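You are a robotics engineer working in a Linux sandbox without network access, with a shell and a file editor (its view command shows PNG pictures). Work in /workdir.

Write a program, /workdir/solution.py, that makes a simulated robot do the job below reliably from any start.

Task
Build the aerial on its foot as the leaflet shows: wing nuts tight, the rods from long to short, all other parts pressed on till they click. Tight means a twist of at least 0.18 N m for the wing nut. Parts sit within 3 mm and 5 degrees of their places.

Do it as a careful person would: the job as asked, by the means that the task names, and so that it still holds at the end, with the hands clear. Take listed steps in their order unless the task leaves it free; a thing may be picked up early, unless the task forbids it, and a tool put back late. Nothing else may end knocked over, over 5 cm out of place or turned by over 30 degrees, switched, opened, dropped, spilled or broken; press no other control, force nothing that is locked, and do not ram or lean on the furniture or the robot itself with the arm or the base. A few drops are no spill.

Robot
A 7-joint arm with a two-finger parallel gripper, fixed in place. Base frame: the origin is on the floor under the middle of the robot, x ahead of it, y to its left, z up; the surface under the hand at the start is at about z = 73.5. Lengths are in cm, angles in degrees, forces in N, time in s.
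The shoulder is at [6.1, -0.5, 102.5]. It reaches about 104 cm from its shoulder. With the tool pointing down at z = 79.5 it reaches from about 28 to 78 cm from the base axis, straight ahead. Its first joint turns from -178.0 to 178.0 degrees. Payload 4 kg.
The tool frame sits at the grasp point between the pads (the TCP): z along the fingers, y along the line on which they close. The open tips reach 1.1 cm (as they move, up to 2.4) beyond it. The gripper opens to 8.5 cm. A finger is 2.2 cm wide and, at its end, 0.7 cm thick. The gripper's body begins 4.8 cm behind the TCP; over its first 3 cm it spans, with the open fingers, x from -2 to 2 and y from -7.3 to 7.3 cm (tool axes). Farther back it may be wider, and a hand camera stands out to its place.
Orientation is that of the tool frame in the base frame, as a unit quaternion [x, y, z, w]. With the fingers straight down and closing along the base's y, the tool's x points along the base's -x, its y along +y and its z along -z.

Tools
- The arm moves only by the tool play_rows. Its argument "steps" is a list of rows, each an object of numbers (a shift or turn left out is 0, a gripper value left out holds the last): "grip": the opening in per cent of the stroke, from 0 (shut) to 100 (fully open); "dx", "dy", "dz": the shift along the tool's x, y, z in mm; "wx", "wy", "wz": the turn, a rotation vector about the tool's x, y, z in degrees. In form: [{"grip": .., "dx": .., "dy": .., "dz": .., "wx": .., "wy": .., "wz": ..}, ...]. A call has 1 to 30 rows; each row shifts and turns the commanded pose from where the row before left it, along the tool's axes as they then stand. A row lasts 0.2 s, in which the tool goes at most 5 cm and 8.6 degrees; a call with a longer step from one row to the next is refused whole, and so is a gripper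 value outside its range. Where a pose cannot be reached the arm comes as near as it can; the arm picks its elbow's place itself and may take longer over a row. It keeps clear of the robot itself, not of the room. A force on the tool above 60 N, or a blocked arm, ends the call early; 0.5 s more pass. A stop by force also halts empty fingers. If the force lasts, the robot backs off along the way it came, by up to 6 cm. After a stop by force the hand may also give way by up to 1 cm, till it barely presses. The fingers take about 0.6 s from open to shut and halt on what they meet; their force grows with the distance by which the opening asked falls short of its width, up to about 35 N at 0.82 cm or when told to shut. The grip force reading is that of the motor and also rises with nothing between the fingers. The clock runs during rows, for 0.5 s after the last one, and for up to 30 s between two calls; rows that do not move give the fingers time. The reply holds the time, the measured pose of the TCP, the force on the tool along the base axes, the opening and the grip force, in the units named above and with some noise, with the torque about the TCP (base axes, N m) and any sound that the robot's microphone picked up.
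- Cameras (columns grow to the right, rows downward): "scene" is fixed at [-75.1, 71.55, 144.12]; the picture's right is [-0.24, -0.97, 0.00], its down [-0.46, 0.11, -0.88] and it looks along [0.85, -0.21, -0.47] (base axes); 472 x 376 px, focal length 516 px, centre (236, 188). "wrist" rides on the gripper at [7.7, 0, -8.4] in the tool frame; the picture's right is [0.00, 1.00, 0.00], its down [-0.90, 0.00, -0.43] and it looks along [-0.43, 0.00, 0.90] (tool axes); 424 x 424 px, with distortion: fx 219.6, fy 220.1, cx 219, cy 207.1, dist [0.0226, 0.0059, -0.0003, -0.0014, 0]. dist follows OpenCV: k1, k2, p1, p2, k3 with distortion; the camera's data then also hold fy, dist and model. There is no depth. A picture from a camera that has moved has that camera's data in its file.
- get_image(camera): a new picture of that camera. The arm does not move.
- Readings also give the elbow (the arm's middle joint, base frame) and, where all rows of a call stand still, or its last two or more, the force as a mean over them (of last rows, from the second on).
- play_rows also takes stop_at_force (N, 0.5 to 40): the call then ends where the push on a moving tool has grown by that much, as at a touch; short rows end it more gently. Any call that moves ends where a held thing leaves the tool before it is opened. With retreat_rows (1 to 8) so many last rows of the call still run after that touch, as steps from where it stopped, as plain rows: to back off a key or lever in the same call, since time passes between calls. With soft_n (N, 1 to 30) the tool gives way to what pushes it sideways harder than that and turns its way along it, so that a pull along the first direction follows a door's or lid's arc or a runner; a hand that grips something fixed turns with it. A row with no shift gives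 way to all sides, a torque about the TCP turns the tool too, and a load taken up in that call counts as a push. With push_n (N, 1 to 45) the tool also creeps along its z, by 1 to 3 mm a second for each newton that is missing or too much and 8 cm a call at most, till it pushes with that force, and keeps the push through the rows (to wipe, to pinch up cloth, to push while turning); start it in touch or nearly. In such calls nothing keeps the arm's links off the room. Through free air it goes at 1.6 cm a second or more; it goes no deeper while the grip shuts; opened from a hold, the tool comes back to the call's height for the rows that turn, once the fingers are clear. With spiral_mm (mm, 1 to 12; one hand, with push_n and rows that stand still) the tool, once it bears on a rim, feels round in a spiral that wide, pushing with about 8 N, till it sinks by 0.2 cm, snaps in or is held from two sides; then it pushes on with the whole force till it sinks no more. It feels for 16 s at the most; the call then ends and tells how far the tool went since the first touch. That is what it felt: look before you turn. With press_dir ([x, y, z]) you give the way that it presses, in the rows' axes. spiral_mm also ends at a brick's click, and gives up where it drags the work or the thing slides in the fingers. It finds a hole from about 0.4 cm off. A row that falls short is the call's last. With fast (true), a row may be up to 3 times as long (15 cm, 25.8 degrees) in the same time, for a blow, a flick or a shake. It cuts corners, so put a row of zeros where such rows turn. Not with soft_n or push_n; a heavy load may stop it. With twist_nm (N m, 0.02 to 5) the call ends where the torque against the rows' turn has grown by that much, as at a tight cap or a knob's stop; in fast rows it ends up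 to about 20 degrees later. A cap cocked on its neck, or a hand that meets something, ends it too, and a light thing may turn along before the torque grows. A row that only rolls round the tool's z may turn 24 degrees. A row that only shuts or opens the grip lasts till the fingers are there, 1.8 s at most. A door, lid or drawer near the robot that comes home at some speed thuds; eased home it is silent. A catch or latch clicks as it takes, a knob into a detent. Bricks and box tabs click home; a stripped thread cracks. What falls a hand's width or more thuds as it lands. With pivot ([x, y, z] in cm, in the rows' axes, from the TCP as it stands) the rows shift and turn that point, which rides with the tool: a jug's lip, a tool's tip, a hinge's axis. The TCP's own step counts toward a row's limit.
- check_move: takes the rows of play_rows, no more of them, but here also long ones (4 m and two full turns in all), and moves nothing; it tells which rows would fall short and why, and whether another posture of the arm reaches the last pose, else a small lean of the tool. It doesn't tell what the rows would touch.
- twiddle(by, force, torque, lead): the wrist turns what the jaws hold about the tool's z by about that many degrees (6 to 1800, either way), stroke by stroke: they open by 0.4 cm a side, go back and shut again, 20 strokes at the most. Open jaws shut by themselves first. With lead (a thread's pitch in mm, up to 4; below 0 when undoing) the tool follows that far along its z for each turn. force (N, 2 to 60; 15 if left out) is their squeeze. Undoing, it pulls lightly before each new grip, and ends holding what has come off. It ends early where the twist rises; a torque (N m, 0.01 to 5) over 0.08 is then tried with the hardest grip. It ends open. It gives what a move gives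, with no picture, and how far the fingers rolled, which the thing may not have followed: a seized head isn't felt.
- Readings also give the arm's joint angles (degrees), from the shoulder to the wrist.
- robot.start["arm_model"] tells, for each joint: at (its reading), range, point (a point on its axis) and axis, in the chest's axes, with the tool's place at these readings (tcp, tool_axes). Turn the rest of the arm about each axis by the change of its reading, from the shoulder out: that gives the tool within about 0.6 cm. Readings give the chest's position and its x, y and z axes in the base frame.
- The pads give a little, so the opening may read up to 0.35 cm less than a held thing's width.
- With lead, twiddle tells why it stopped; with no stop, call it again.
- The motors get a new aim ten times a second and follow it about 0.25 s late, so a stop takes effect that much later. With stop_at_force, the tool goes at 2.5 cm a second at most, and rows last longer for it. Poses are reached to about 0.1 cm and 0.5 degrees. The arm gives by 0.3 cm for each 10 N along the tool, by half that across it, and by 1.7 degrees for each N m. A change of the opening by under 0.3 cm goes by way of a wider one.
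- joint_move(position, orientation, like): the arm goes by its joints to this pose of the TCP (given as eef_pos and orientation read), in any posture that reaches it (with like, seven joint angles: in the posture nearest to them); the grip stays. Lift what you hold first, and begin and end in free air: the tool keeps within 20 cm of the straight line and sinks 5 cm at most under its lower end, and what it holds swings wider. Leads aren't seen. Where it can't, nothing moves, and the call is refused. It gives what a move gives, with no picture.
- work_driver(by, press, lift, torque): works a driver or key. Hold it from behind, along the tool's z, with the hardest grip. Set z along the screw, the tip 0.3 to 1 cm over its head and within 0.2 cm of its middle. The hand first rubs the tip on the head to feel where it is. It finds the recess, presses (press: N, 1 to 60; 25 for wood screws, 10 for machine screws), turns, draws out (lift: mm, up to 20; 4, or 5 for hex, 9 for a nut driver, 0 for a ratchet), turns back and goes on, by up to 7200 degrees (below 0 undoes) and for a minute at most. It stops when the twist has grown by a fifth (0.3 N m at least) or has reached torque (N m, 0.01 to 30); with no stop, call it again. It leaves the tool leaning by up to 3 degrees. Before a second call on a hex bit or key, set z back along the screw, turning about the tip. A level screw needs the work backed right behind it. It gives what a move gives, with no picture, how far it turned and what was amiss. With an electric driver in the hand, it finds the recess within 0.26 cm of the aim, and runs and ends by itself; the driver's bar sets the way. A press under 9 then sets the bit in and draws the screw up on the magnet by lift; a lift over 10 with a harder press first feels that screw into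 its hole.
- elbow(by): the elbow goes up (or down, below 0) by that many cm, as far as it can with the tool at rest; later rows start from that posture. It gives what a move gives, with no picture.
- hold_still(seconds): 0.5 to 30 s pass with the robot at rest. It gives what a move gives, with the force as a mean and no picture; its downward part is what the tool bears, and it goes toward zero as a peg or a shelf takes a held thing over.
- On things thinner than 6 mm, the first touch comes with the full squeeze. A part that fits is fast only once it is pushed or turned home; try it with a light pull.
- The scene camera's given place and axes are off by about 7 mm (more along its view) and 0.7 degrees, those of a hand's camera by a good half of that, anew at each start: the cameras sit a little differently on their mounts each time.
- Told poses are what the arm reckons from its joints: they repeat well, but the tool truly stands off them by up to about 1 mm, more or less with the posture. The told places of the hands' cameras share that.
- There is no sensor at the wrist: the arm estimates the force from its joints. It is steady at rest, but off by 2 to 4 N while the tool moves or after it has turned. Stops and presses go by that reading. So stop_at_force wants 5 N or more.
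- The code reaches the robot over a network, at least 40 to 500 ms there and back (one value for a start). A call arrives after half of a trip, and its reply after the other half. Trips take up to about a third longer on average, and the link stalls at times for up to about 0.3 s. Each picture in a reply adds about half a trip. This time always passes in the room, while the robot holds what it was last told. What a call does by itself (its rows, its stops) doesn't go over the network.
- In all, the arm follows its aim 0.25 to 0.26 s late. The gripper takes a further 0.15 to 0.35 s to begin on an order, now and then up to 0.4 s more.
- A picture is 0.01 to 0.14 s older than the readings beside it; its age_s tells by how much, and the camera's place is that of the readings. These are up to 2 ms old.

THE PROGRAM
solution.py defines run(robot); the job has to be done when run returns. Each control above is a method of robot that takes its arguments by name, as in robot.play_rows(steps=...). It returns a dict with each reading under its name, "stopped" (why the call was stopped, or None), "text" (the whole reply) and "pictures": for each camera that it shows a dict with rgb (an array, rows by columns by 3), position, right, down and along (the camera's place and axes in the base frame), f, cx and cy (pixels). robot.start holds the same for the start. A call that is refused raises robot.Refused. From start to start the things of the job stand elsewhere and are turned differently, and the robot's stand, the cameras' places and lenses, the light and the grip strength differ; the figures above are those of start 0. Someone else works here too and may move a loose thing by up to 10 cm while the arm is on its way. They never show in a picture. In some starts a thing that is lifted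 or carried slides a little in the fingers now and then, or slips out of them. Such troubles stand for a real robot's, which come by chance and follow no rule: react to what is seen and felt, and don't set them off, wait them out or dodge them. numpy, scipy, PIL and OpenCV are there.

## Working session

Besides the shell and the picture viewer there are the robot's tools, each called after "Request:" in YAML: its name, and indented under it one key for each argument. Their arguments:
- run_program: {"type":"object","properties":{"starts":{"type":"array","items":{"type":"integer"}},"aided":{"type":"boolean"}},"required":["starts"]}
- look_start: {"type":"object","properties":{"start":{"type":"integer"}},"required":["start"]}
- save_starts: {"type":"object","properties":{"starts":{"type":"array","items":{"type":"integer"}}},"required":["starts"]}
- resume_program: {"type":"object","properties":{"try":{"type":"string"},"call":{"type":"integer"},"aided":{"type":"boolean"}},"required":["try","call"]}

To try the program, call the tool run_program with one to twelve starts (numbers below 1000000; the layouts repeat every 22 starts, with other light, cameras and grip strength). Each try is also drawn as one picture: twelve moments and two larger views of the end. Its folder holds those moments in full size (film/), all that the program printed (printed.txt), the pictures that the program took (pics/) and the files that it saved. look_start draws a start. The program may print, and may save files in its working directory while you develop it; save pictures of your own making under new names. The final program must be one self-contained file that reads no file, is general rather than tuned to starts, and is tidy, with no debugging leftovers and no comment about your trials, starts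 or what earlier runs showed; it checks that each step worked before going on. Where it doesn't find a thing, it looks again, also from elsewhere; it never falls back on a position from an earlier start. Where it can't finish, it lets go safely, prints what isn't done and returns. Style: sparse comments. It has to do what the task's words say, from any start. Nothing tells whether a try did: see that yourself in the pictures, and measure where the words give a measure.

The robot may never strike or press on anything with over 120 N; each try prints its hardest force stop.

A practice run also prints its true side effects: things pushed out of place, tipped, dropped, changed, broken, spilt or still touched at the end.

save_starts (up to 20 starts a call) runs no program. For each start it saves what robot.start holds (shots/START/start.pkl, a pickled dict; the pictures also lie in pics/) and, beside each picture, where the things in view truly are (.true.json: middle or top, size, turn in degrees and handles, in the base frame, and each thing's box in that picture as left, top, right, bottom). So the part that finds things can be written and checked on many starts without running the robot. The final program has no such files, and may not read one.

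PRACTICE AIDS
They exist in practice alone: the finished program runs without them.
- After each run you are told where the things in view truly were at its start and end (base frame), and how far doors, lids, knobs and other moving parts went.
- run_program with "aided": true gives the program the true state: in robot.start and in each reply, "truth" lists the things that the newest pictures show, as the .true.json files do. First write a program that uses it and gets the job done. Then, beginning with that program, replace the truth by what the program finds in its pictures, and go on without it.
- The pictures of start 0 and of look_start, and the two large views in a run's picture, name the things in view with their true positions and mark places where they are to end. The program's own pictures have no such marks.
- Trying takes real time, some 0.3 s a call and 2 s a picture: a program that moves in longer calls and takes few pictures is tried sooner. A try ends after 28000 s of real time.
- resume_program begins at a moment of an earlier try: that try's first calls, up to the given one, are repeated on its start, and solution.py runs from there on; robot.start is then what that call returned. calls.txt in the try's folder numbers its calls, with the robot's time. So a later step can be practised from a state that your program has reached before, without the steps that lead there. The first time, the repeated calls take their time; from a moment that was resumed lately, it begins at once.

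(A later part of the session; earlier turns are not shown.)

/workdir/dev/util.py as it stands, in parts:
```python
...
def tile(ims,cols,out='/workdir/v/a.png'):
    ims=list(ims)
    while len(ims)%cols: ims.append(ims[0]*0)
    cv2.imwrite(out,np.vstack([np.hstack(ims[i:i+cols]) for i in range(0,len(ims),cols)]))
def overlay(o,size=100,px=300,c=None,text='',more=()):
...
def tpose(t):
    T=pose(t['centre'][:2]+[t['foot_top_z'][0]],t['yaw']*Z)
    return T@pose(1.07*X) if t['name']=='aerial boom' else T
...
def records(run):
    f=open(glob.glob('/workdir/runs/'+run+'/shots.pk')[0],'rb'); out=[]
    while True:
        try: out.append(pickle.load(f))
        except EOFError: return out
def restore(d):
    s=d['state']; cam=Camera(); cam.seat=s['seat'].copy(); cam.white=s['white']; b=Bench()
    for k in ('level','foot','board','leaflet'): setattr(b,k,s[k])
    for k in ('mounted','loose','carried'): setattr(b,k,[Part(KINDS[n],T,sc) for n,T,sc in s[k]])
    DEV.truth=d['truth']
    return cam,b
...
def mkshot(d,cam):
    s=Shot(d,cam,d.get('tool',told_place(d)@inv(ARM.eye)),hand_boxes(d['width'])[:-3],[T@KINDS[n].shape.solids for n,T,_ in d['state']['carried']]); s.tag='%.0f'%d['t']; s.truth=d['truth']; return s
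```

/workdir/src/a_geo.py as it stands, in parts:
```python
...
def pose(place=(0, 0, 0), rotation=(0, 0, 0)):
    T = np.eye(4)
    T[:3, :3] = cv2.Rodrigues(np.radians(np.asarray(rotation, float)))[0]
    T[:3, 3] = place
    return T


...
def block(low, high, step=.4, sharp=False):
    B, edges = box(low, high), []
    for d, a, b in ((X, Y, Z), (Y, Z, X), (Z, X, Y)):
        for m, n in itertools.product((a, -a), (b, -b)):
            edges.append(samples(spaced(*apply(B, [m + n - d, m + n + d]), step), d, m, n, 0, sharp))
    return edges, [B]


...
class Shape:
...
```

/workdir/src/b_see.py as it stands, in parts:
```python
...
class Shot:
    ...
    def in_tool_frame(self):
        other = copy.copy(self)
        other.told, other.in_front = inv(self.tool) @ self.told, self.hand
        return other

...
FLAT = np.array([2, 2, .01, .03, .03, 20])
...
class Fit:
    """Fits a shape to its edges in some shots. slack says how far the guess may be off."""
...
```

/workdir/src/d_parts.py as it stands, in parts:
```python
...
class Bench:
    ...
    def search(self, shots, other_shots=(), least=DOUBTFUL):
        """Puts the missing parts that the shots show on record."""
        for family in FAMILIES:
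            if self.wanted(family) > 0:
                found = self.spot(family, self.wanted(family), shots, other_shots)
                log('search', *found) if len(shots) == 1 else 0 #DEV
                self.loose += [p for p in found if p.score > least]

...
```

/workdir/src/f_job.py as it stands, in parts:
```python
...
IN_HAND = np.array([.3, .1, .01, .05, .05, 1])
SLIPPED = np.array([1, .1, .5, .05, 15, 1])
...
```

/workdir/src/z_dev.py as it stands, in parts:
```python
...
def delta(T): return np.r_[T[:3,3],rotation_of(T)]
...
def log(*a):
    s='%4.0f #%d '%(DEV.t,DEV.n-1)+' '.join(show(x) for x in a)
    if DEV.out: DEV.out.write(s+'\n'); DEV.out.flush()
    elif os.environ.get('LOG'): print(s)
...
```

```bash
cd /workdir && cat ex/x4.py; ls runs | tail -12; grep -n -E "first|run |SEIZE|step|hold|open|later" runs/021_start8/log.txt | cut -c1-170 | head -90
```

```text
def nuts():
    return ' '.join('%s y%.0f t%s z%s'%(t['name'][0],t['yaw'],t['tilt'],t['centre'][2]) for t in sorted(DEV.now,key=lambda t:t['centre'][0]) if t['name'] in('wing nut','clamp plate') and t['centre'][2]>80)
def rd(self,stud,degrees):
    arm=self.arm; turned=0; SLOT=1.5
    def at(): return stud+max(THREAD-PITCH*turned/360,0)*Z
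    def rep(tag): log(tag,int(turned),'wd%.0f'%arm.wound,'w',arm.width,arm.reading['gripper_force'],'T',arm.reading['torque'][2],nuts())
    arm.grip(2.5); turned=arm.wound; arm.roll(arm.wound,at()); rep('first')
    arm.grip(PAST_WINGS); arm.roll(-90,at())
    while turned<1800:
        self.wind_back(at()); arm.grip(SLOT); turned+=180; arm.roll(180,at(),twist_nm=.7); rep('run')
    second=any(p.kind is nut for p in self.bench.mounted)
    self.turned=getattr(self,'turned',[])+[[stud,turned]]
    if second:
        for k,limit in ((1,2130),(0,9999),(1,9999),(0,9999)):
            arm.grip(PAST_WINGS); self.rise(); stud,turned=self.turned[k]
            hold = max(mounting_grasps(nut), key=lambda g: -(self.bench.mounted[-1].pose @ g.hold)[0, 0]).hold
            T=moved_to(self.bench.foot@self.bench.mounted[-1].pose@hold,stud)
            self.travel(raised(T,4.4)); arm.go(T,step=.5); self.seize_hub(stud); rep('SEIZE%d'%k)
            for i in range(60):
                self.wind_back(at())
                if arm.width>2.3 and arm.reading['gripper_force']<3 or i==0: arm.grip(SLOT); 
                by=10 if arm.width>1.6 else 20; turned+=by; arm.roll(by,at(),step=7); rep('step')
                if arm.width>1.7:
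                    a=arm.twist(); rep('hold'); arm.grip(3); b=arm.twist(); rep('open %.2f'%(a-b))
                    if a-b>.45: break
                if turned>limit: break
            self.turned[k][1]=turned
        arm.grip(PAST_WINGS); arm.call('hold_still',seconds=10); rep('later')
    arm.grip(PAST_WINGS)
Job.run_down=rd

Job.tighten=lambda s,p:s.tight.append(p)
_ph=Job.push_home
def ph(self,kind,height):
    ok=_ph(self,kind,height); a=self.arm
    if ok and kind in (balun,cover) and abs(a.robot.start['pictures']['wrist']['f']-219.6)<1e-3:
        def go(tag,rows):
            a.heard=''; st=a.call('play_rows',steps=rows); log('POP',kind.name,tag,a.pose[2,3]-height,a.reading['contact_force'],a.heard,st)
        for ax in ('dx','dy'):
            for d in (1,2,3):
                go('%s %d'%(ax,d),[{ax:d/3}]*3); go('back',[{ax:-d/3}]*3)
        for i in range(4): go('up',[{'dz':-.7}]*2)
        for i in range(4): go('down',[{'dz':.75}]*2)
        go('twice',([{'dz':-1.}]*6+[{'dz':1.}]*6+[{}]*3)*2)
    return ok
Job.push_home=ph
017_start0
018_start0
018_start1
018_start17
019_start17
020_start0
021_start11
021_start13
021_start17
021_start20
021_start3
021_start8
64: 352 #45 first 97 wd-0 w 2.96 18.20 T -0.47 w y-50 t0 z85.9 c y-44 t0 z83.9
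65: 361 #45 run 277 wd-91 w 1.55 0.80 T -0.33 w y156 t0 z85.8 c y-44 t0 z83.9
66: 371 #45 run 457 wd-90 w 1.51 0.00 T -0.33 w y-28 t0 z85.8 c y-44 t0 z83.9
67: 380 #45 run 637 wd-91 w 1.55 0.20 T -0.45 w y152 t0 z85.7 c y-44 t0 z83.9
68: 390 #45 run 817 wd-90 w 1.55 0.70 T -0.48 w y-31 t0 z85.7 c y-44 t0 z83.9
69: 399 #45 run 997 wd-91 w 1.55 1.40 T -0.41 w y152 t0 z85.6 c y-44 t0 z83.9
70: 408 #45 run 1177 wd-90 w 1.55 0.90 T -0.34 w y-30 t0 z85.6 c y-44 t0 z83.9
71: 418 #45 run 1357 wd-90 w 1.55 0.10 T -0.38 w y150 t0 z85.5 c y-44 t0 z83.9
72: 430 #45 run 1537 wd-90 w 1.55 0.10 T -0.25 w y-27 t0 z85.5 c y-44 t0 z83.9
73: 440 #45 run 1717 wd-90 w 1.55 0.30 T -0.53 w y154 t0 z85.4 c y-44 t0 z83.9
74: 450 #45 run 1897 wd-90 w 1.51 0.10 T -0.24 w y-29 t0 z85.4 c y-44 t0 z83.9
88: 534 #52 first 95 wd0 w 2.96 18.90 T -0.37 w y-29 t0 z85.4 c y-44 t0 z83.9 w y-50 t0 z85.9
89: 543 #52 run 275 wd-90 w 1.55 0.70 T -0.16 w y-29 t0 z85.4 c y-44 t0 z83.9 w y156 t0 z85.8
90: 552 #52 run 455 wd-90 w 1.47 0.80 T -0.25 w y-29 t0 z85.4 c y-44 t0 z83.9 w y-27 t0 z85.8
91: 562 #52 run 635 wd-90 w 1.47 0.60 T -0.26 w y-29 t0 z85.4 c y-44 t0 z83.9 w y156 t0 z85.7
92: 571 #52 run 815 wd-90 w 1.51 0.40 T -0.33 w y-29 t0 z85.4 c y-44 t0 z83.9 w y-28 t0 z85.7
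93: 581 #52 run 995 wd-90 w 1.51 0.10 T -0.50 w y-29 t0 z85.4 c y-44 t0 z83.9 w y151 t0 z85.6
94: 591 #52 run 1175 wd-90 w 1.51 1.00 T -0.56 w y-29 t0 z85.4 c y-44 t0 z83.9 w y-26 t0 z85.6
95: 600 #52 run 1355 wd-90 w 1.51 0.30 T -0.51 w y-29 t0 z85.4 c y-44 t0 z83.9 w y156 t0 z85.5
96: 610 #52 run 1535 wd-90 w 1.55 1.00 T -0.37 w y-29 t0 z85.4 c y-44 t0 z83.9 w y-23 t0 z85.5
97: 619 #52 run 1715 wd-90 w 1.55 0.50 T -0.48 w y-29 t0 z85.4 c y-45 t0 z83.9 w y155 t0 z85.4
98: 628 #52 run 1895 wd-90 w 1.55 1.30 T -0.39 w y-29 t0 z85.4 c y-45 t0 z83.9 w y-23 t0 z85.4
99: 652 #52 SEIZE1 1895 wd97 w 1.28 43.00 T 0.13 w y-29 t0 z85.4 c y-45 t0 z83.9 w y-23 t0 z85.4
100: 655 #52 step 1915 wd77 w 1.51 0.80 T -0.01 w y-29 t0 z85.4 c y-45 t0 z83.9 w y-37 t0 z85.4
101: 657 #52 step 1935 wd57 w 1.51 1.10 T -0.10 w y-29 t0 z85.4 c y-45 t0 z83.9 w y-57 t0 z85.4
102: 658 #52 step 1955 wd37 w 1.51 0.80 T -0.10 w y-29 t0 z85.4 c y-45 t0 z83.9 w y-77 t0 z85.4
103: 660 #52 step 1975 wd17 w 1.51 1.10 T -0.38 w y-29 t0 z85.4 c y-45 t0 z83.9 w y-96 t0 z85.3
104: 661 #52 step 1995 wd-3 w 1.51 1.00 T -0.28 w y-29 t0 z85.4 c y-45 t0 z83.9 w y-117 t0 z85.3
105: 663 #52 step 2015 wd-24 w 1.51 1.00 T -0.35 w y-29 t0 z85.4 c y-45 t0 z83.9 w y-137 t0 z85.3
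106: 664 #52 step 2035 wd-43 w 1.51 1.40 T -0.42 w y-29 t0 z85.4 c y-45 t0 z83.9 w y-157 t0 z85.3
107: 666 #52 step 2055 wd-63 w 1.51 0.90 T -0.40 w y-29 t0 z85.4 c y-45 t0 z83.9 w y-177 t0 z85.3
108: 674 #52 step 2075 wd97 w 1.51 1.50 T 0.16 w y-29 t0 z85.4 c y-45 t0 z83.9 w y163 t0 z85.3
109: 676 #52 step 2095 wd77 w 1.51 0.20 T 0.06 w y-29 t0 z85.4 c y-45 t0 z83.9 w y142 t0 z85.3
110: 677 #52 step 2115 wd57 w 1.51 0.60 T -0.01 w y-29 t0 z85.4 c y-45 t0 z83.9 w y122 t0 z85.3
111: 679 #52 step 2135 wd36 w 1.51 1.00 T -0.12 w y-29 t0 z85.4 c y-45 t0 z83.9 w y100 t0 z85.3
112: 692 #52 SEIZE0 1897 wd97 w 1.36 42.70 T 0.14 w y-29 t0 z85.4 c y-45 t0 z83.9 w y100 t0 z85.3
113: 695 #52 step 1917 wd77 w 1.51 1.00 T -0.05 w y-36 t0 z85.4 c y-45 t0 z83.9 w y100 t0 z85.3
114: 696 #52 step 1937 wd57 w 1.55 0.60 T -0.14 w y-56 t0 z85.4 c y-45 t0 z83.9 w y100 t0 z85.3
115: 698 #52 step 1957 wd37 w 1.55 0.80 T -0.14 w y-76 t0 z85.4 c y-45 t0 z83.9 w y100 t0 z85.3
116: 699 #52 step 1977 wd18 w 1.51 0.80 T -0.37 w y-96 t0 z85.3 c y-45 t0 z83.9 w y100 t0 z85.3
117: 700 #52 step 1997 wd-3 w 1.55 0.70 T -0.36 w y-116 t0 z85.3 c y-45 t0 z83.9 w y100 t0 z85.3
118: 702 #52 step 2017 wd-22 w 1.51 0.80 T -0.20 w y-136 t0 z85.3 c y-45 t0 z83.9 w y100 t0 z85.3
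119: 703 #52 step 2037 wd-43 w 1.55 1.40 T -0.47 w y-156 t0 z85.3 c y-45 t0 z83.9 w y100 t0 z85.3
120: 705 #52 step 2057 wd-63 w 1.55 0.90 T -0.45 w y-176 t0 z85.3 c y-45 t0 z83.9 w y100 t0 z85.3
121: 713 #52 step 2077 wd97 w 1.55 1.20 T 0.14 w y164 t0 z85.3 c y-45 t0 z83.9 w y100 t0 z85.3
122: 714 #52 step 2097 wd77 w 1.55 0.70 T 0.10 w y144 t0 z85.3 c y-45 t0 z83.9 w y100 t0 z85.3
123: 716 #52 step 2117 wd57 w 1.55 0.90 T 0.00 w y124 t0 z85.3 c y-45 t0 z83.9 w y100 t0 z85.3
124: 717 #52 step 2137 wd37 w 1.55 0.60 T -0.25 w y104 t0 z85.3 c y-45 t0 z83.9 w y100 t0 z85.3
125: 718 #52 step 2157 wd17 w 1.55 0.00 T -0.40 w y83 t0 z85.3 c y-45 t0 z83.9 w y100 t0 z85.3
126: 720 #52 step 2177 wd-3 w 1.55 0.90 T -0.28 w y64 t0 z85.3 c y-44 t0 z83.9 w y100 t0 z85.3
127: 722 #52 step 2197 wd-23 w 1.60 1.20 T -0.31 w y44 t0 z85.3 c y-44 t0 z83.9 w y100 t0 z85.3
128: 723 #52 step 2217 wd-43 w 1.64 2.40 T -0.31 w y25 t0 z85.3 c y-44 t0 z83.9 w y100 t0 z85.3
129: 725 #52 step 2227 wd-53 w 1.51 0.10 T -0.44 w y12 t0 z85.3 c y-45 t0 z83.9 w y100 t0 z85.3
130: 733 #52 step 2247 wd108 w 1.72 5.90 T 0.41 w y-2 t0 z85.3 c y-45 t0 z83.9 w y100 t0 z85.3
131: 734 #52 hold 2247 wd107 w 1.72 5.80 T 0.41 w y-3 t0 z85.3 c y-45 t0 z83.9 w y100 t0 z85.3
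132: 737 #52 open 0.25 2247 wd107 w 3.04 0.00 T 0.16 w y-3 t0 z85.3 c y-45 t0 z83.9 w y100 t0 z85.3
133: 741 #52 step 2267 wd88 w 1.76 10.00 T 0.41 w y-21 t0 z85.3 c y-45 t0 z83.9 w y100 t0 z85.3
134: 743 #52 hold 2267 wd88 w 1.76 9.90 T 0.31 w y-21 t0 z85.3 c y-45 t0 z83.9 w y100 t0 z85.3
135: 745 #52 open 0.33 2267 wd87 w 2.96 0.00 T -0.02 w y-22 t0 z85.3 c y-45 t0 z83.9 w y100 t0 z85.3
136: 751 #52 step 2277 wd78 w 1.89 13.90 T 0.46 w y-29 t0 z85.3 c y-45 t0 z83.9 w y100 t0 z85.3
137: 752 #52 hold 2277 wd78 w 1.85 12.10 T 0.39 w y-30 t0 z85.3 c y-45 t0 z83.9 w y100 t0 z85.3
138: 755 #52 open 0.42 2277 wd77 w 3.04 0.00 T -0.03 w y-30 t0 z85.3 c y-45 t0 z83.9 w y100 t0 z85.3
139: 759 #52 step 2287 wd68 w 1.89 14.20 T 0.41 w y-38 t0 z85.3 c y-45 t0 z83.9 w y100 t0 z85.3
140: 760 #52 hold 2287 wd68 w 1.89 13.80 T 0.28 w y-39 t0 z85.3 c y-45 t0 z83.9 w y100 t0 z85.3
141: 763 #52 open 0.48 2287 wd67 w 2.96 0.00 T -0.20 w y-39 t0 z85.3 c y-45 t0 z83.9 w y100 t0 z85.3
142: 779 #52 SEIZE1 2135 wd96 w 1.28 42.60 T 0.11 w y-39 t0 z85.3 c y-45 t0 z83.9 w y115 t0 z85.3
143: 782 #52 step 2155 wd77 w 1.47 0.10 T 0.01 w y-39 t0 z85.3 c y-45 t0 z83.9 w y115 t0 z85.3
144: 783 #52 step 2175 wd57 w 1.47 0.00 T 0.05 w y-39 t0 z85.3 c y-45 t0 z83.9 w y115 t0 z85.3
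145: 785 #52 step 2195 wd37 w 1.64 4.70 T -0.13 w y-39 t0 z85.3 c y-45 t0 z83.9 w y106 t0 z85.3
146: 786 #52 step 2205 wd27 w 1.68 5.60 T -0.13 w y-39 t0 z85.3 c y-45 t0 z83.9 w y97 t0 z85.3
147: 787 #52 step 2215 wd17 w 1.68 5.80 T -0.19 w y-39 t0 z85.3 c y-45 t0 z83.9 w y87 t0 z85.3
148: 788 #52 step 2225 wd7 w 1.72 6.50 T -0.10 w y-39 t0 z85.3 c y-45 t0 z83.9 w y78 t0 z85.3
149: 790 #52 hold 2225 wd7 w 1.68 6.70 T -0.20 w y-39 t0 z85.3 c y-45 t0 z83.9 w y77 t0 z85.3
150: 792 #52 open 0.23 2225 wd6 w 3.04 0.10 T -0.43 w y-39 t0 z85.3 c y-45 t0 z83.9 w y77 t0 z85.3
151: 795 #52 step 2245 wd-13 w 1.72 8.00 T -0.15 w y-39 t0 z85.3 c y-45 t0 z83.9 w y58 t0 z85.3
152: 797 #52 hold 2245 wd-13 w 1.72 7.40 T -0.20 w y-39 t0 z85.3 c y-45 t0 z83.9 w y58 t0 z85.3
153: 800 #52 open 0.07 2245 wd-13 w 3.04 0.00 T -0.27 w y-39 t0 z85.3 c y-45 t0 z83.9 w y58 t0 z85.3
154: 803 #52 step 2265 wd-14 w 1.45 0.00 T -0.43 w y-39 t0 z85.3 c y-45 t0 z83.9 w y50 t0 z85.3
155: 804 #52 step 2285 wd-33 w 1.81 10.10 T -0.11 w y-39 t0 z85.3 c y-45 t0 z83.9 w y39 t0 z85.3
156: 806 #52 hold 2285 wd-33 w 1.76 10.10 T -0.27 w y-39 t0 z85.3 c y-45 t0 z83.9 w y39 t0 z85.3
157: 808 #52 open 0.25 2285 wd-33 w 3.00 0.00 T -0.52 w y-39 t0 z85.3 c y-45 t0 z83.9 w y39 t0 z85.3
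158: 813 #52 step 2295 wd-43 w 1.85 13.70 T 0.02 w y-39 t0 z85.3 c y-45 t0 z83.9 w y30 t0 z85.3
159: 814 #52 hold 2295 wd-43 w 1.81 11.70 T -0.03 w y-39 t0 z85.3 c y-45 t0 z83.9 w y30 t0 z85.3
160: 817 #52 open 0.48 2295 wd-43 w 3.00 0.10 T -0.51 w y-39 t0 z85.3 c y-45 t0 z83.9 w y29 t0 z85.3
161: 831 #52 SEIZE0 2287 wd98 w 1.36 43.40 T 0.16 w y-39 t0 z85.3 c y-45 t0 z83.9 w y29 t0 z85.3
162: 834 #52 step 2307 wd77 w 1.47 0.10 T 0.04 w y-39 t0 z85.3 c y-45 t0 z83.9 w y29 t0 z85.3
163: 836 #52 step 2327 wd58 w 2.12 23.70 T 0.56 w y-40 t0 z85.3 c y-45 t0 z83.9 w y29 t0 z85.3
164: 838 #52 hold 2327 wd58 w 2.08 22.50 T 0.53 w y-40 t0 z85.3 c y-45 t0 z83.9 w y29 t0 z85.3
165: 841 #52 open 0.72 2327 wd57 w 3.04 0.10 T -0.19 w y-41 t0 z85.3 c y-45 t0 z83.9 w y29 t0 z85.3
166: 853 #52 later 2327 wd57 w 3.63 0.10 T -0.28 w y-41 t0 z85.3 c y-45 t0 z83.9 w y29 t0 z85.3
```

```bash
cd /workdir; cat dev/ed.py dev/util.py
```

```text
def ed(f,*pairs):
    p='/workdir/src/'+f; s=open(p).read()
    for a,b in zip(pairs[::2],pairs[1::2]):
        if isinstance(a,tuple):
            assert s.count(a[0])==1,(s.count(a[0]),a[0]); i=s.index(a[0]); j=s.index(a[1],i+len(a[0])) if a[1] else len(s); s=s[:i]+b+s[j:]
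        else:
            assert s.count(a)==1,(s.count(a),a); s=s.replace(a,b)
    open(p,'w').write(s)
import pickle,os,sys,time
os.environ['OMP_NUM_THREADS']='1';os.environ['OPENBLAS_NUM_THREADS']='1'
import glob
for f in sorted(glob.glob('/workdir/src/[a-z]_*.py')): exec(compile(open(f).read(),f,'exec'))
np.set_printoptions(precision=3,suppress=True,linewidth=170)
def loadshots(run,cam):
    out=[]
    for d in pickle.load(open('/workdir/runs/'+run+'/shots.pkl','rb')):
        if d['rgb'].shape[0]!=424: continue
        T=pose(d['p']); T[:3,:3]=d['R']
        s=Shot(d,cam,T,hand_boxes(d['width'])[:-3]); s.tag=d['tag']; s.truth=d['truth']; s.tool=T; s.width=d['width']; out.append(s)
    return out
def tile(ims,cols,out='/workdir/v/a.png'):
    ims=list(ims)
    while len(ims)%cols: ims.append(ims[0]*0)
    cv2.imwrite(out,np.vstack([np.hstack(ims[i:i+cols]) for i in range(0,len(ims),cols)]))
def overlay(o,size=100,px=300,c=None,text='',more=()):
    s=o.shot; z=px/size
    if c is None: c=np.median(o.pixels,0) if len(o.pixels) else np.array([212,212])
    c=np.clip(np.round(c).astype(int)-size//2,0,424-size)
    im=cv2.resize((255*(s.rgb[c[1]:c[1]+size,c[0]:c[0]+size,::-1].clip(0,255)/255)**.7).astype(np.uint8),(px,px),interpolation=cv2.INTER_CUBIC)
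    for q in (o,*more):
      for p,w in zip((q.pixels-c+.5)*z-.5,q.support): cv2.circle(im,tuple(int(v) for v in p.round()),1,(0,255,0) if w>.45 else (255,0,255),-1)
    cv2.putText(im,text or s.tag,(3,14),0,.45,(0,255,255),1)
    return im
SH={'aerial foot':FOOT,'boom saddle':SADDLE,'aerial boom':BOOM,'clamp plate':PLATE,'wing nut':NUT,'dipole loop':DIPOLE,'balun block':BALUN,'dipole cover':COVER,'reflector rod':rod_shape(25),'long director rod':rod_shape(18),'medium director rod':rod_shape(15.5),'short director rod':rod_shape(13)}
def tpose(t):
    T=pose(t['centre'][:2]+[t['foot_top_z'][0]],t['yaw']*Z)
    return T@pose(1.07*X) if t['name']=='aerial boom' else T
def brief(T): return np.r_[T[:3,3],bearing(T[:3,0]),angle(T[:3,2],Z)].round(2).tolist()
def autocal(cam,S):
    T=[tpose(t) for s in S for t in s.truth if t['name']=='aerial foot'][0]
    cam.white=np.median(sample(S[0].rgb,S[0].project(apply(T,circle(40)*9))[None])[0],0)
    for rnd in range(2):
        fs=[Fit(FOOT,slid(FOOT,T,s,1.2)[1],[s],LEVEL) for s in S]
        T=calibrate(cam,T,[f.lines[0] for f in fs if f.score>.5])
    return T
NM={'saddle':'boom saddle','boom':'aerial boom','clamp plate':'clamp plate','wing nut':'wing nut','dipole':'dipole loop','balun':'balun block','cover':'dipole cover','reflector':'reflector rod','long rod':'long director rod','medium rod':'medium director rod','short rod':'short director rod'}
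def judge(p,truth):
    c=[t for t in truth if t['name']==NM[p.kind.name]]
    if not c: return 99,0,0
    def ctr(t): return apply(p.pose,[-1.07*(p.kind is boom),0,t['size'][2]/2])
    t=min(c,key=lambda t:norm(ctr(t)-t['centre']))
    return round(float(norm(ctr(t)-t['centre'])),2),round(float(angle(p.pose[:3,2],Z))),t['tilt']

KINDS={k.name:k for k,_ in LEAFLET}
def records(run):
    f=open(glob.glob('/workdir/runs/'+run+'/shots.pk')[0],'rb'); out=[]
    while True:
        try: out.append(pickle.load(f))
        except EOFError: return out
def restore(d):
    s=d['state']; cam=Camera(); cam.seat=s['seat'].copy(); cam.white=s['white']; b=Bench()
    for k in ('level','foot','board','leaflet'): setattr(b,k,s[k])
    for k in ('mounted','loose','carried'): setattr(b,k,[Part(KINDS[n],T,sc) for n,T,sc in s[k]])
    DEV.truth=d['truth']
    return cam,b
class FakeRobot: start=pickle.load(open('/workdir/shots/0/start.pkl','rb'))
ARM=Arm(FakeRobot)
def mkshot(d,cam):
    s=Shot(d,cam,d.get('tool',told_place(d)@inv(ARM.eye)),hand_boxes(d['width'])[:-3],[T@KINDS[n].shape.solids for n,T,_ in d['state']['carried']]); s.tag='%.0f'%d['t']; s.truth=d['truth']; return s
```

```bash
cd /workdir && for s in 3 11 13 17 20; do echo == $s; grep -E "SEIZE|step|open |later|TROUBLE" runs/021_start$s/log.txt | awk '{ if ($3=="step") { if ($8>2) printf "%s:%s(%s) ", $4,$8,$7; } else if ($3=="open") printf "[%s] ",$4; else printf "\n%s %s ", $3,$4 }' | cut -c1-600; echo; done
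```

```text
== 3

SEIZE1 1903 
SEIZE0 1904 2234:3.40(1.65) 2254:5.40(1.68) 2264:7.60(1.71) [0.06] 2274:12.70(1.89) [0.38] 2284:16.00(1.96) [0.32] 2294:18.90(2.03) [0.35] 2304:18.80(1.99) [0.25] 2314:17.20(1.99) [0.31] 2324:19.60(2.03) [0.23] 2334:22.30(2.06) [0.42] 2344:23.00(2.06) [0.29] 
TROUBLE a 
TROUBLE a 
TROUBLE no 
TROUBLE no 
TROUBLE no 
TROUBLE no 
TROUBLE no 
TROUBLE the 

== 11

SEIZE1 1897 
SEIZE0 1898 2218:2.20(1.56) 2238:4.40(1.64) 2248:5.30(1.72) [0.24] 2258:8.10(1.76) [0.28] 2268:10.60(1.84) [0.28] 2278:10.60(1.84) [0.18] 2288:18.60(2.08) [0.42] 2298:22.70(2.16) [0.32] 2308:26.00(2.28) [0.44] 2318:29.70(2.32) [0.39] 2328:29.90(2.60) [0.25] 2338:29.80(2.80) [0.31] 2348:29.80(2.92) [0.35] 2358:30.10(3.00) [0.09] 2368:29.60(2.96) [0.28] 2378:29.90(2.96) [0.27] 2388:30.00(2.88) [-0.04] 2398:29.70(2.68) [-0.15] 2408:27.50(2.36) [-0.32] 2418:11.00(1.84) [-0.11] [-0.04] 2508:11.70(1.92) [0.40] 2518:17.80(2.04) [0.50] 
SEIZE1 2137 2197:8.50(1.80) [0.13] 2207:9.70(1.80) [0.36] 2217:7.90(1.76) [0.19] 2227:10.10(1.80) [0.27] 2237:8.60(1.84) [0.33] 2247:9.70(1.84) [0.28] 2257:11.70(1.80) [0.36] 2267:16.20(1.92) [0.51] 
SEIZE0 2518 2578:16.20(1.96) [0.20] 2588:22.30(2.00) [0.57] 
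later 2588 
TROUBLE the 
TROUBLE the 
TROUBLE stopped 

== 13

TROUBLE the 
TROUBLE the 
SEIZE1 1897 
SEIZE0 1898 2218:2.50(1.58) 2238:4.20(1.73) [0.13] 2258:7.00(1.80) [0.24] 2268:9.00(1.91) [0.27] 2278:11.80(2.02) [0.22] 2288:16.50(2.23) [0.36] 2298:14.70(2.12) [0.30] 2308:12.80(2.05) [0.30] 2318:14.20(2.05) [0.20] 2328:14.10(2.12) [0.25] 2338:13.10(2.09) [0.24] 2368:2.60(1.51) 2388:2.90(1.58) 2408:3.80(1.66) 
SEIZE1 2137 
SEIZE0 3008 
later 4208 

== 17

SEIZE1 1885 
SEIZE0 1886 2206:2.50(1.63) 2226:6.10(1.72) [0.34] 2236:6.40(1.77) [0.23] 2246:11.40(1.89) [0.46] 
SEIZE1 2145 2205:3.50(1.60) 2225:4.50(1.63) 2235:4.20(1.63) 2245:4.60(1.68) 2255:5.90(1.72) [0.10] 2265:5.30(1.72) [0.05] 2275:7.20(1.72) [0.20] 2285:7.20(1.80) [0.24] 2295:9.10(1.84) [0.20] 2305:12.10(1.84) [0.30] 2315:13.10(1.92) [0.51] 
SEIZE0 2246 2266:22.00(2.19) [0.40] 2276:19.10(2.12) [0.28] 2286:19.60(2.01) [0.14] 2296:20.90(2.12) [0.09] 2366:2.10(1.51) 2416:6.10(1.68) 2426:5.30(1.63) 2436:3.90(1.63) 2446:3.90(1.60) 2466:6.90(1.77) [-0.07] 2476:8.30(1.77) [-0.07] 2486:3.60(1.60) 2526:3.20(1.56) 2626:3.70(1.56) 2706:2.20(1.51) 3026:12.90(1.92) [0.39] 3036:11.90(1.89) [0.28] 3046:9.90(1.77) [0.29] 3056:13.10(1.89) [0.30] 3066:15.80(2.01) [0.15] 3076:18.10(2.04) [0.15] 3086:17.10(2.04) [0.19] 3096:20.60(2.07) [0.21] 3106:20.50(2.07) [0.07] 3116:17.90(2.04) [0.07] 3156:4.30(1.60) 
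later 3256 

== 20

SEIZE1 1887 
SEIZE0 1888 2208:2.70(1.61) 2228:6.40(1.68) 2238:7.20(1.73) [0.05] 2248:14.10(1.85) [0.37] 2258:13.10(1.80) [0.36] 2268:13.90(1.87) [0.07] 2278:22.60(2.04) [0.65] 
SEIZE1 2147 2207:4.80(1.68) 2217:4.70(1.68) 2227:5.20(1.68) 2237:5.90(1.73) [0.12] 2257:6.60(1.75) [0.30] 2267:7.60(1.75) [0.12] 2277:8.90(1.80) [0.42] 2287:12.10(1.80) [0.34] 2297:11.60(1.80) [0.43] 2307:13.90(1.80) [0.49] 
SEIZE0 2278 2318:15.00(1.80) [0.33] 2328:22.70(1.97) [0.33] 2338:25.60(1.99) [0.37] 2348:25.10(2.09) [0.42] 2358:24.80(2.11) [0.00] [0.01] 2408:2.70(1.61) 2418:2.90(1.61) 2458:3.30(1.51) 2478:3.20(1.51) 
later 3418 
TROUBLE stopped 
TROUBLE a 
TROUBLE the 
TROUBLE the 
```

```bash
cd /workdir && grep -E "first|SEIZE|open |later" runs/020_start0/log.txt | cut -c1-130 | head -40; ls runs | head -50 | tr '\n' ' '
```

```text
003_start13 004_start0 005_start0 006_start0 007_start0 008_start0 009_start0 010_start0 011_start0 012_start0 013_start0 014_start11 014_start13 014_start2 014_start3 015_start20 015_start8 015_start9 016_start0 016_start1 016_start17 017_start0 018_start0 018_start1 018_start17 019_start17 020_start0 021_start11 021_start13 021_start17 021_start20 021_start3 021_start8 
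```

```bash
cd /workdir && grep -E "first|SEIZE|open |later" runs/019_start17/log.txt | cut -c1-130 | head -30; for r in 017_start0 018_start0 018_start1; do echo == $r; grep -E "snug|torque" runs/$r/log.txt | cut -c1-70 | tr '\n' ';' | cut -c1-700; echo; done; for r in 009 010 011 012 013; do echo == $r; wc -l runs/${r}_start0/printed.txt; done
```

```text
== 017_start0

== 018_start0
 468 #53 snug 1982.90 2.48 stopped in row 3: the held thing left the t; 609 #57 snug 2342.62 2.44 stopped in row 8: the held thing left the t; 635 #58 torque 0.00 74.79; 642 #58 torque -0.17 34.64; 649 #58 torque 0.22 -5.60; 655 #58 torque 0.37 -23.07; 676 #59 torque 0.00 44.85; 683 #59 torque -0.15 4.94; 690 #59 torque 0.04 -35.41; 696 #59 torque 0.05 -75.06; 707 #59 torque 0.15 65.02; 713 #59 torque 0.13 47.00; 720 #59 torque 0.08 28.71; 726 #59 torque 0.11 -11.08; 733 #59 torque 0.14 -29.19; 739 #59 torque 0.16 -46.92; 750 #59 torque 0.19 114.70; 757 #59 torque 0.25 96.80; 763 #59 torque 0.12 78.98; 769 #59 torque 0.21 60.78; 777 #59 torque 0.29 43.15; 783 #59 torque 0.43 25.25;

== 018_start1
 407 #51 snug 1084.75 2.37 stopped in row 4: the held thing left the t; 420 #51 snug 1294.80 2.48 stopped in row 4: the held thing left the t; 427 #51 snug 1355.43 2.37 stopped in row 3: the held thing left the t; 442 #51 snug 1481.94 2.83 stopped in row 6: the held thing left the t; 454 #51 snug 1571.60 2.37 stopped in row 3: the held thing left the t; 463 #51 snug 1720.94 2.48 stopped in row 7: the held thing left the t; 476 #51 snug 1830.73 2.39 stopped in row 3: the held thing left the t; 586 #55 snug 1623.58 2.37 stopped in row 7: the held thing left the t; 595 #55 snug 1768.20 2.48 stopped in row 6: the held thing left the t; 604 #55 snug 1909.59 2.48 stopped in row 3: the held thing l

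== 009
6 runs/009_start0/printed.txt
== 010
30 runs/010_start0/printed.txt
== 011
12 runs/011_start0/printed.txt
== 012
41 runs/012_start0/printed.txt
== 013
131 runs/013_start0/printed.txt
```

```bash
cd /workdir && cat > dev/n2.py <<'E'
import re,sys
for s in (3,8,11,13,17,20):
    print('==',s); out=''; n=0
    for l in open(f'runs/021_start{s}/log.txt'):
        a=l.split()
        if len(a)>3 and a[2].startswith('SEIZE'): out+='\n'+a[2]; n=0
        if len(a)>3 and a[2]=='step' and float(a[7])>4 and n<13:
            c=re.search(r'c y(-?\d+)',l); w=re.findall(r'w y(-?\d+)',l); n+=1
            out+=' %.0f/%s(%s|%s)'%(float(a[7]),a[6],','.join(w),c and c.group(1))
    print(out[8:900])
E
python3 dev/n2.py
```

```text
== 3
SEIZE0 5/1.68(-4,103|-45) 8/1.71(-13,103|-45) 13/1.89(-18,103|-45) 16/1.96(-26,103|-45) 19/2.03(-31,103|-45) 19/1.99(-33,102|-45) 17/1.99(-36,101|-47) 20/2.03(-37,99|-49) 22/2.06(-41,96|-52) 23/2.06(-40,97|-51)
== 8
SEIZE0 6/1.72(-2,100|-45) 10/1.76(-21,100|-45) 14/1.89(-29,100|-45) 14/1.89(-38,100|-45)
SEIZE1 5/1.64(-39,106|-45) 6/1.68(-39,97|-45) 6/1.68(-39,87|-45) 6/1.72(-39,78|-45) 8/1.72(-39,58|-45) 10/1.81(-39,39|-45) 14/1.85(-39,30|-45)
SEIZE0 24/2.12(-40,29|-45)
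== 11
SEIZE0 4/1.64(-175,-77|-45) 5/1.72(177,-77|-45) 8/1.76(167,-77|-45) 11/1.84(159,-77|-45) 11/1.84(149,-77|-45) 19/2.08(146,-77|-45) 23/2.16(136,-77|-45) 26/2.28(129,-77|-45) 30/2.32(121,-77|-45) 30/2.60(119,-77|-45) 30/2.80(119,-77|-45) 30/2.92(118,-77|-45) 30/3.00(118,-77|-45)
SEIZE1 8/1.80(112,-72|-45) 10/1.80(112,-82|-45) 8/1.76(112,-93|-45) 10/1.80(112,-102|-45) 9/1.84(112,-111|-46) 10/1.84(112,-121|-46) 12/1.80(112,-131|-46) 16/1.92(112,-139|-46)
SEIZE0 16/1.96(112,-140|-46) 22/2.00(111,-141|-47)
== 13
SEIZE0 4/1.73(-174,102|134) 7/1.80(167,102|134) 9/1.91(160,102|134) 12/2.02(152,102|134) 16/2.23(151,102|134) 15/2.12(149,101|133) 13/2.05(147,100|132) 14/2.05(143,96|128) 14/2.12(143,96|128) 13/2.09(142,95|127)
SEIZE1
SEIZE0
== 17
SEIZE0 6/1.72(-39,-143|91) 6/1.77(-48,-143|91) 11/1.89(-54,-143|90)
SEIZE1 4/1.63(-55,-140|90) 4/1.63(-55,-150|90) 5/1.68(-55,-159|90) 6/1.72(-55,-169|90) 5/1.72(-55,-178|90) 7/1.72(-55,172|90) 7/1.80(-55,164|90) 9/1.84(-55,154|90) 12/1.84(-55,145|90) 13/1.92(-55,136|90)
SEIZE0 22/2.19(-66,135|90) 19/2.12(-67,135|89) 20/2.01(-67,135|90) 21/2.12(-61,141|96) 6/1.68(-57,145|100) 5/1.63(-58,144|99) 7/1.77(-59,143|98) 8/1.77(-59,143|98) 13/1.92(-80,122|77) 12/1.89(-86,117|72) 10/1.77(-96,106|61) 13/1.89(-98,105|59) 16/2.01(-100,103|57)
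== 20
SEIZE0 6/1.68(6,-97|135) 7/1.73(-2,-97|135) 14/1.85(-10,-97|135) 13/1.80(-21,-97|135) 14/1.87(-29,-97|135) 23/2.04(-36,-97|134)
SEIZE1 5/1.68(-37,-74|134) 5/1.68(-37,-84|134) 5/1.68(-37,-93|134) 6/1.73(-37,-103|134) 7/1.75(-37,-122|134) 8/1.75(-37,-132|134) 9/1.80(-37,-141|134) 12/1.80(-37,-150|134) 12/1.80(-37,-160|134) 14/1.80(-37,-170|134)
SEIZE0 15/1.80(-40,-174|131) 23/1.97(-41,-174|131) 26/1.99(-41,-174|131) 25/2.09(-42,-175|130) 25/2.11(-42,-176|129)
```

```bash
cd /workdir && grep -h HEARD runs/0{18,21}_*/log.txt | cut -c1-80 | head -40; grep -h -B3 -A3 " pop" runs/018_start1/calls.log | cut -c1-200 | head -24
```

```text
1160 #93 HEARD pop, snap
1388 #129 HEARD thud
 174 #31 HEARD thud
 978 #72 HEARD pop
 987 #72 HEARD pop
1087 #87 HEARD pop, pop
1096 #87 HEARD pop
1240 #79 HEARD pop
1244 #79 HEARD pop
1300 #84 HEARD pop
1005 #72 HEARD pop
1010 #72 HEARD pop
1069 #77 HEARD pop
1054 #75 HEARD pop
1137 #81 HEARD pop
 974 #68 HEARD pop
 981 #68 HEARD pop
1066 #75 HEARD pop
1327 #107 HEARD thud
1422 #120 HEARD thud
1151.8 play_rows 6  {'stop_at_force': 7.0} [33.18, 42.85, 89.3] F [1.0, 1.3, -0.7] T [-0.07, 0.19, 0.01] w 3.61 31.0 j [57, 35, -1, 87, 1, 58, -14]   
1153.2 play_rows 1   [33.2, 42.77, 89.25] F [-0.1, 0.1, -0.9] T [0.11, 0.05, 0.05] w 3.61 31.7 j [57, 35, -1, 87, 1, 58, -14]   
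1156.1 play_rows 18  {'stop_at_force': 6.0} [33.15, 42.88, 88.66] F [0.1, 1.2, 1.3] T [-0.03, 0.13, -0.07] w 3.61 31.6 j [57, 36, -1, 88, 1, 57, -14]  stopped in row 11: the force on the tool changed 
1159.7 play_rows 13  {'stop_at_force': 6.0} [33.09, 42.88, 87.79] F [-0.1, 1.7, 0.6] T [-0.16, 0.2, -0.09] w 3.61 31.6 j [57, 36, -1, 88, 1, 56, -14] pop, snap stopped in row 13: the force on the tool
1161.0 play_rows 1 53.05882352941177  [33.16, 42.79, 87.78] F [-0.4, 1.3, -0.1] T [-0.13, 0.15, -0.05] w 4.53 0.0 j [57, 36, -1, 88, 1, 56, -14]   
1162.4 play_rows 3   [33.14, 42.79, 91.35] F [1.9, 0.6, -1.5] T [-0.01, 0.36, 0.0] w 4.53 0.1 j [57, 34, -1, 86, 1, 61, -14]   
1167.6 joint_move 0   [57.44, -2.65, 91.28] F [-0.1, 3.5, 0.3] T [-0.43, 0.16, 0.05] w 4.53 0.2 j [-4, 35, -1, 84, 1, 62, 62]   
```

```bash
cd /workdir && grep -h -E "POP" runs/021_start8/log.txt | cut -c1-100 | head -44; grep -h -E "TROUBLE|rim" runs/0{18,21}_start{0,1,8,11,13,17,20}/log.txt 2>/dev/null| cut -c1-120
```

```text
 962 #68 POP balun dx 1 0.07 [-1.7, -2.8, 0.0]  None
 964 #68 POP balun back 0.07 [0.6, -0.7, -0.9]  None
 965 #68 POP balun dx 2 0.07 [-2.0, -3.5, 0.5]  None
 967 #68 POP balun back 0.07 [-0.7, -0.5, -0.5]  None
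 968 #68 POP balun dx 3 0.07 [-4.7, -4.8, 0.4]  None
 970 #68 POP balun back 0.07 [-0.3, -0.3, -0.9]  None
 971 #68 POP balun dy 1 0.07 [0.1, 3.4, -1.2]  None
 972 #68 POP balun back 0.07 [-0.3, 1.6, -0.5]  None
 974 #68 POP balun dy 2 0.07 [-2.0, 4.0, 0.0] pop None
 975 #68 POP balun back 0.07 [-0.6, 2.5, -1.5] snap None
 977 #68 POP balun dy 3 0.07 [-1.5, 4.6, -2.0]  None
 978 #68 POP balun back 0.07 [-0.7, 1.4, -1.5]  None
 980 #68 POP balun up 0.07 [-0.4, 1.0, -3.2]  None
 981 #68 POP balun up 0.29 [-0.3, 0.0, -1.2] pop None
 982 #68 POP balun up 0.47 [-1.0, -0.7, -3.1]  None
 983 #68 POP balun up 0.62 [-0.9, 0.3, -3.0]  None
 985 #68 POP balun down 0.40 [-0.8, -0.2, -0.8]  None
 986 #68 POP balun down 0.34 [-0.9, -0.2, -1.2]  None
 987 #68 POP balun down 0.17 [-0.4, -0.3, -0.2]  None
 988 #68 POP balun down 0.06 [-0.8, 0.0, 1.5] snap None
 995 #68 POP balun twice 0.06 [-0.7, -0.4, 1.0]  None
1047 #75 POP cover dx 1 0.04 [-1.9, -1.9, 2.5]  None
1049 #75 POP cover back 0.05 [-0.5, 0.5, 2.0]  None
1050 #75 POP cover dx 2 0.04 [-3.2, -3.0, 2.8]  None
1052 #75 POP cover back 0.05 [0.3, 0.2, 0.9]  None
1053 #75 POP cover dx 3 0.04 [-3.1, -4.6, 2.2]  None
1054 #75 POP cover back 0.05 [0.5, -0.7, 0.5]  None
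1056 #75 POP cover dy 1 0.05 [0.8, 2.0, 0.2]  None
1057 #75 POP cover back 0.05 [0.6, 0.6, 0.6]  None
1059 #75 POP cover dy 2 0.05 [-0.3, 3.8, -0.2]  None
1060 #75 POP cover back 0.05 [0.2, 0.8, 0.2]  None
1062 #75 POP cover dy 3 0.05 [-2.0, 2.5, 0.3]  None
1063 #75 POP cover back 0.05 [0.3, 0.4, 0.8]  None
1065 #75 POP cover up 0.05 [1.1, 0.8, -3.1]  None
1066 #75 POP cover up 0.34 [1.3, 0.2, 0.1] pop None
1067 #75 POP cover up 0.47 [0.2, 0.2, -0.5]  None
1068 #75 POP cover up 0.57 [1.1, 0.3, -1.5]  None
1070 #75 POP cover down 0.45 [0.1, -0.3, -0.2]  None
1071 #75 POP cover down 0.25 [-0.4, 0.0, 0.9]  None
1072 #75 POP cover down 0.14 [1.2, 0.0, -0.2]  None
1073 #75 POP cover down 0.02 [-0.9, 0.7, 3.5] snap None
1080 #75 POP cover twice 0.02 [-1.0, -1.0, 2.5]  None
 327 #48 TROUBLE the wing nut has slid in the fingers
 852 #71 TROUBLE a move was refused (it found no way there; nothing moved)
 854 #71 TROUBLE a move was refused (it found no way there; nothing moved)
 855 #71 TROUBLE a move was refused (it found no way there; nothing moved)
 856 #71 TROUBLE a move was refused (it found no way there; nothing moved)
 857 #71 TROUBLE a move was refused (it found no way there; nothing moved)
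 858 #71 TROUBLE a move was refused (it found no way there; nothing moved)
 860 #71 TROUBLE a move was refused (it found no way there; nothing moved)
 861 #71 TROUBLE a move was refused (it found no way there; nothing moved)
 237 #32 TROUBLE the fingers cannot get at the boom
1360 #126 TROUBLE the short rod has slid in the fingers
1388 #129 TROUBLE the held thing left the tool; the commanded pose is now the measured one
  60 #9 TROUBLE the arm finds no free way
  62 #10 TROUBLE a move was refused (it found no way there; nothing moved)
  65 #11 TROUBLE the arm finds no free way
  67 #12 TROUBLE the arm finds no free way
 835 #95 TROUBLE the arm finds no free way
 849 #99 TROUBLE the arm finds no free way
 872 #107 TROUBLE no medium rod is in sight
 883 #109 TROUBLE the arm finds no free way
 891 #112 TROUBLE the arm finds no free way
 894 #113 TROUBLE a move was refused (it found no way there; nothing moved)
 896 #114 TROUBLE the arm finds no free way
 898 #115 TROUBLE the arm finds no free way
 892 #58 TROUBLE the reflector is not where it was seen
1004 #70 TROUBLE the fingers cannot get at the cover
1218 #92 TROUBLE the long rod is not where it was seen
1327 #107 TROUBLE the held thing left the tool; the commanded pose is now the measured one
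1370 #114 TROUBLE the medium rod looks different each time
1422 #120 TROUBLE the held thing left the tool; the commanded pose is now the measured one
1020 #77 TROUBLE the cover has slid in the fingers
1048 #82 TROUBLE the cover has slid in the fingers
1296 #121 TROUBLE stopped in row 6: the held thing left the tool; the commanded pose is now the measured one
 122 #21 TROUBLE the fingers met something beside the cover
 125 #22 TROUBLE the cover is not where it was seen
 918 #59 TROUBLE stopped in row 5: the held thing left the tool; the commanded pose is now the measured one
 988 #66 TROUBLE a move was refused (it found no way there; nothing moved)
1273 #106 TROUBLE the medium rod does not go on
1368 #121 TROUBLE the short rod is not where it was seen
```

```bash
cd /workdir && cat dev/h2.py; cat > dev/c9.py <<'E'
exec(open('/workdir/dev/util.py').read())
held=[];flat=[]
for run in ['018_start0','018_start1','021_start8','021_start11','021_start13','021_start17','021_start20']:
    for d in records(run):
        s=d['state']
        if s['carried'] and s['carried'][0][0]=='cover' and d['width']>3:
            cam,b=restore(d); held.append((run,mkshot(d,cam).in_tool_frame(),b.carried[0].pose))
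        t=[t for t in d['truth'] if t['name']=='dipole cover' and t['tilt']==0 and t['centre'][2]<76]
        if t and s['board'] is not None and norm(np.array(t[0]['centre'])-d['position'])<20:
            cam,b=restore(d); flat.append((run,mkshot(d,cam),tpose(t[0]))); size=t[0]['size']
print(len(held),len(flat),size)
for dims in [(1.8,2.3,1.5),(1.77,2.27,1.5),(1.8,2.3,1.4),(1.8,2.3,1.3),(1.8,2.2,1.5),(1.77,2.2,1.45),(1.8,2.25,1.4)]:
    sh=Shape(block((-dims[0],-dims[1],0),dims))
    h=[Fit(sh,T,[s],IN_HAND) for r,s,T in held]; f=[Fit(sh,T,[s],FLAT) for r,s,T in flat]
    g=[Fit(sh,T,[s],SLIPPED,reaches=(12,8,5,3,2,2)) for r,s,T in held]
    print(dims,np.round([x.score for x in h],2),'%.2f %.2f | %.2f'%(np.mean([x.score for x in h]),np.mean([x.score for x in g]),np.mean([x.score for x in f if x.share>.6])), np.median([delta(x.pose@inv(T))[[0,2]] for x,(r,s,T) in zip(h,held)],0))
E
python3 dev/c9.py
```

```text
exec(open('/workdir/dev/util.py').read())
import re
ims=[]
for run in sys.argv[2:]:
    R=records(run)
    for l in open(f'/workdir/runs/{run}/log.txt'):
        if ' held ' in l:
            n=int(re.search('#(\d+)',l).group(1)); cam,b=restore(R[n]); p=b.carried[0]
            if sys.argv[1] not in p.kind.name: continue
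            V=[mkshot(R[i],cam).in_tool_frame() for i in (n,n-1)]; sh=p.kind.shape; H=R[n]['state']['hold'][0]
            fs=[Fit(sh,T,V,IN_HAND) for T in (p.pose,slid(sh,p.pose,V[0],.25)[1])]+[Fit(sh,p.pose,V[:1],SLIPPED,reaches=(12,8,5,3,2,2))]
            print(run[4:],n,p.kind.name[:5],*['%.2f %s'%(f.score,show(delta(f.pose@H)[[0,1,2,4]])) for f in fs])
            ims.append(overlay(fs[1].lines[0],90,300))
tile(ims[:8],4)
24 24 [3.6, 4.6, 1.5]
(1.8, 2.3, 1.5) [0.51 0.46 0.74 0.75 0.72 0.71 0.5  0.62 0.63 0.65 0.66 0.66 0.72 0.72 0.71 0.78 0.78 0.81 0.85 0.78 0.78 0.78 0.8  0.8 ] 0.71 0.87 | 0.78 [0.006 0.002]
(1.77, 2.27, 1.5) [0.51 0.42 0.86 0.88 0.85 0.85 0.43 0.78 0.8  0.85 0.83 0.84 0.87 0.87 0.88 0.87 0.86 0.87 0.88 0.89 0.88 0.81 0.85 0.86] 0.80 0.87 | 0.87 [0.044 0.001]
(1.8, 2.3, 1.4) [0.53 0.47 0.87 0.88 0.85 0.84 0.49 0.79 0.79 0.85 0.84 0.85 0.88 0.83 0.84 0.88 0.82 0.84 0.87 0.87 0.87 0.83 0.83 0.84] 0.80 0.87 | 0.88 [-0.006  0.   ]
(1.8, 2.3, 1.3) [0.67 0.45 0.75 0.75 0.72 0.73 0.64 0.77 0.78 0.78 0.79 0.81 0.76 0.78 0.78 0.75 0.7  0.72 0.72 0.72 0.71 0.7  0.7  0.7 ] 0.72 0.86 | 0.87 [-0.033 -0.001]
(1.8, 2.2, 1.5) [0.44 0.42 0.72 0.73 0.7  0.72 0.62 0.72 0.71 0.69 0.73 0.75 0.71 0.68 0.69 0.75 0.67 0.68 0.71 0.7  0.69 0.68 0.71 0.7 ] 0.68 0.84 | 0.78 [0.06 0.  ]
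(1.77, 2.2, 1.45) [0.65 0.41 0.7  0.72 0.7  0.73 0.62 0.73 0.73 0.71 0.73 0.74 0.72 0.73 0.74 0.7  0.68 0.7  0.69 0.71 0.7  0.65 0.67 0.67] 0.69 0.83 | 0.76 [ 0.089 -0.001]
(1.8, 2.25, 1.4) [0.67 0.48 0.74 0.75 0.74 0.72 0.62 0.75 0.74 0.75 0.77 0.78 0.76 0.73 0.74 0.76 0.7  0.72 0.72 0.72 0.71 0.7  0.7  0.7 ] 0.71 0.85 | 0.86 [ 0.016 -0.   ]
```

```bash
cd /workdir && cat >> dev/c9.py <<'E'
sh=Shape(block((-1.8,-2.3,0),(1.8,2.3,1.4)))
tile([overlay(Fit(sh,held[i][2],[held[i][1]],IN_HAND).lines[0],170,340,text=held[i][0]) for i in (0,1,2,6,7,12)],3)
E
python3 dev/c9.py >/dev/null
```

```text
(no output)
```

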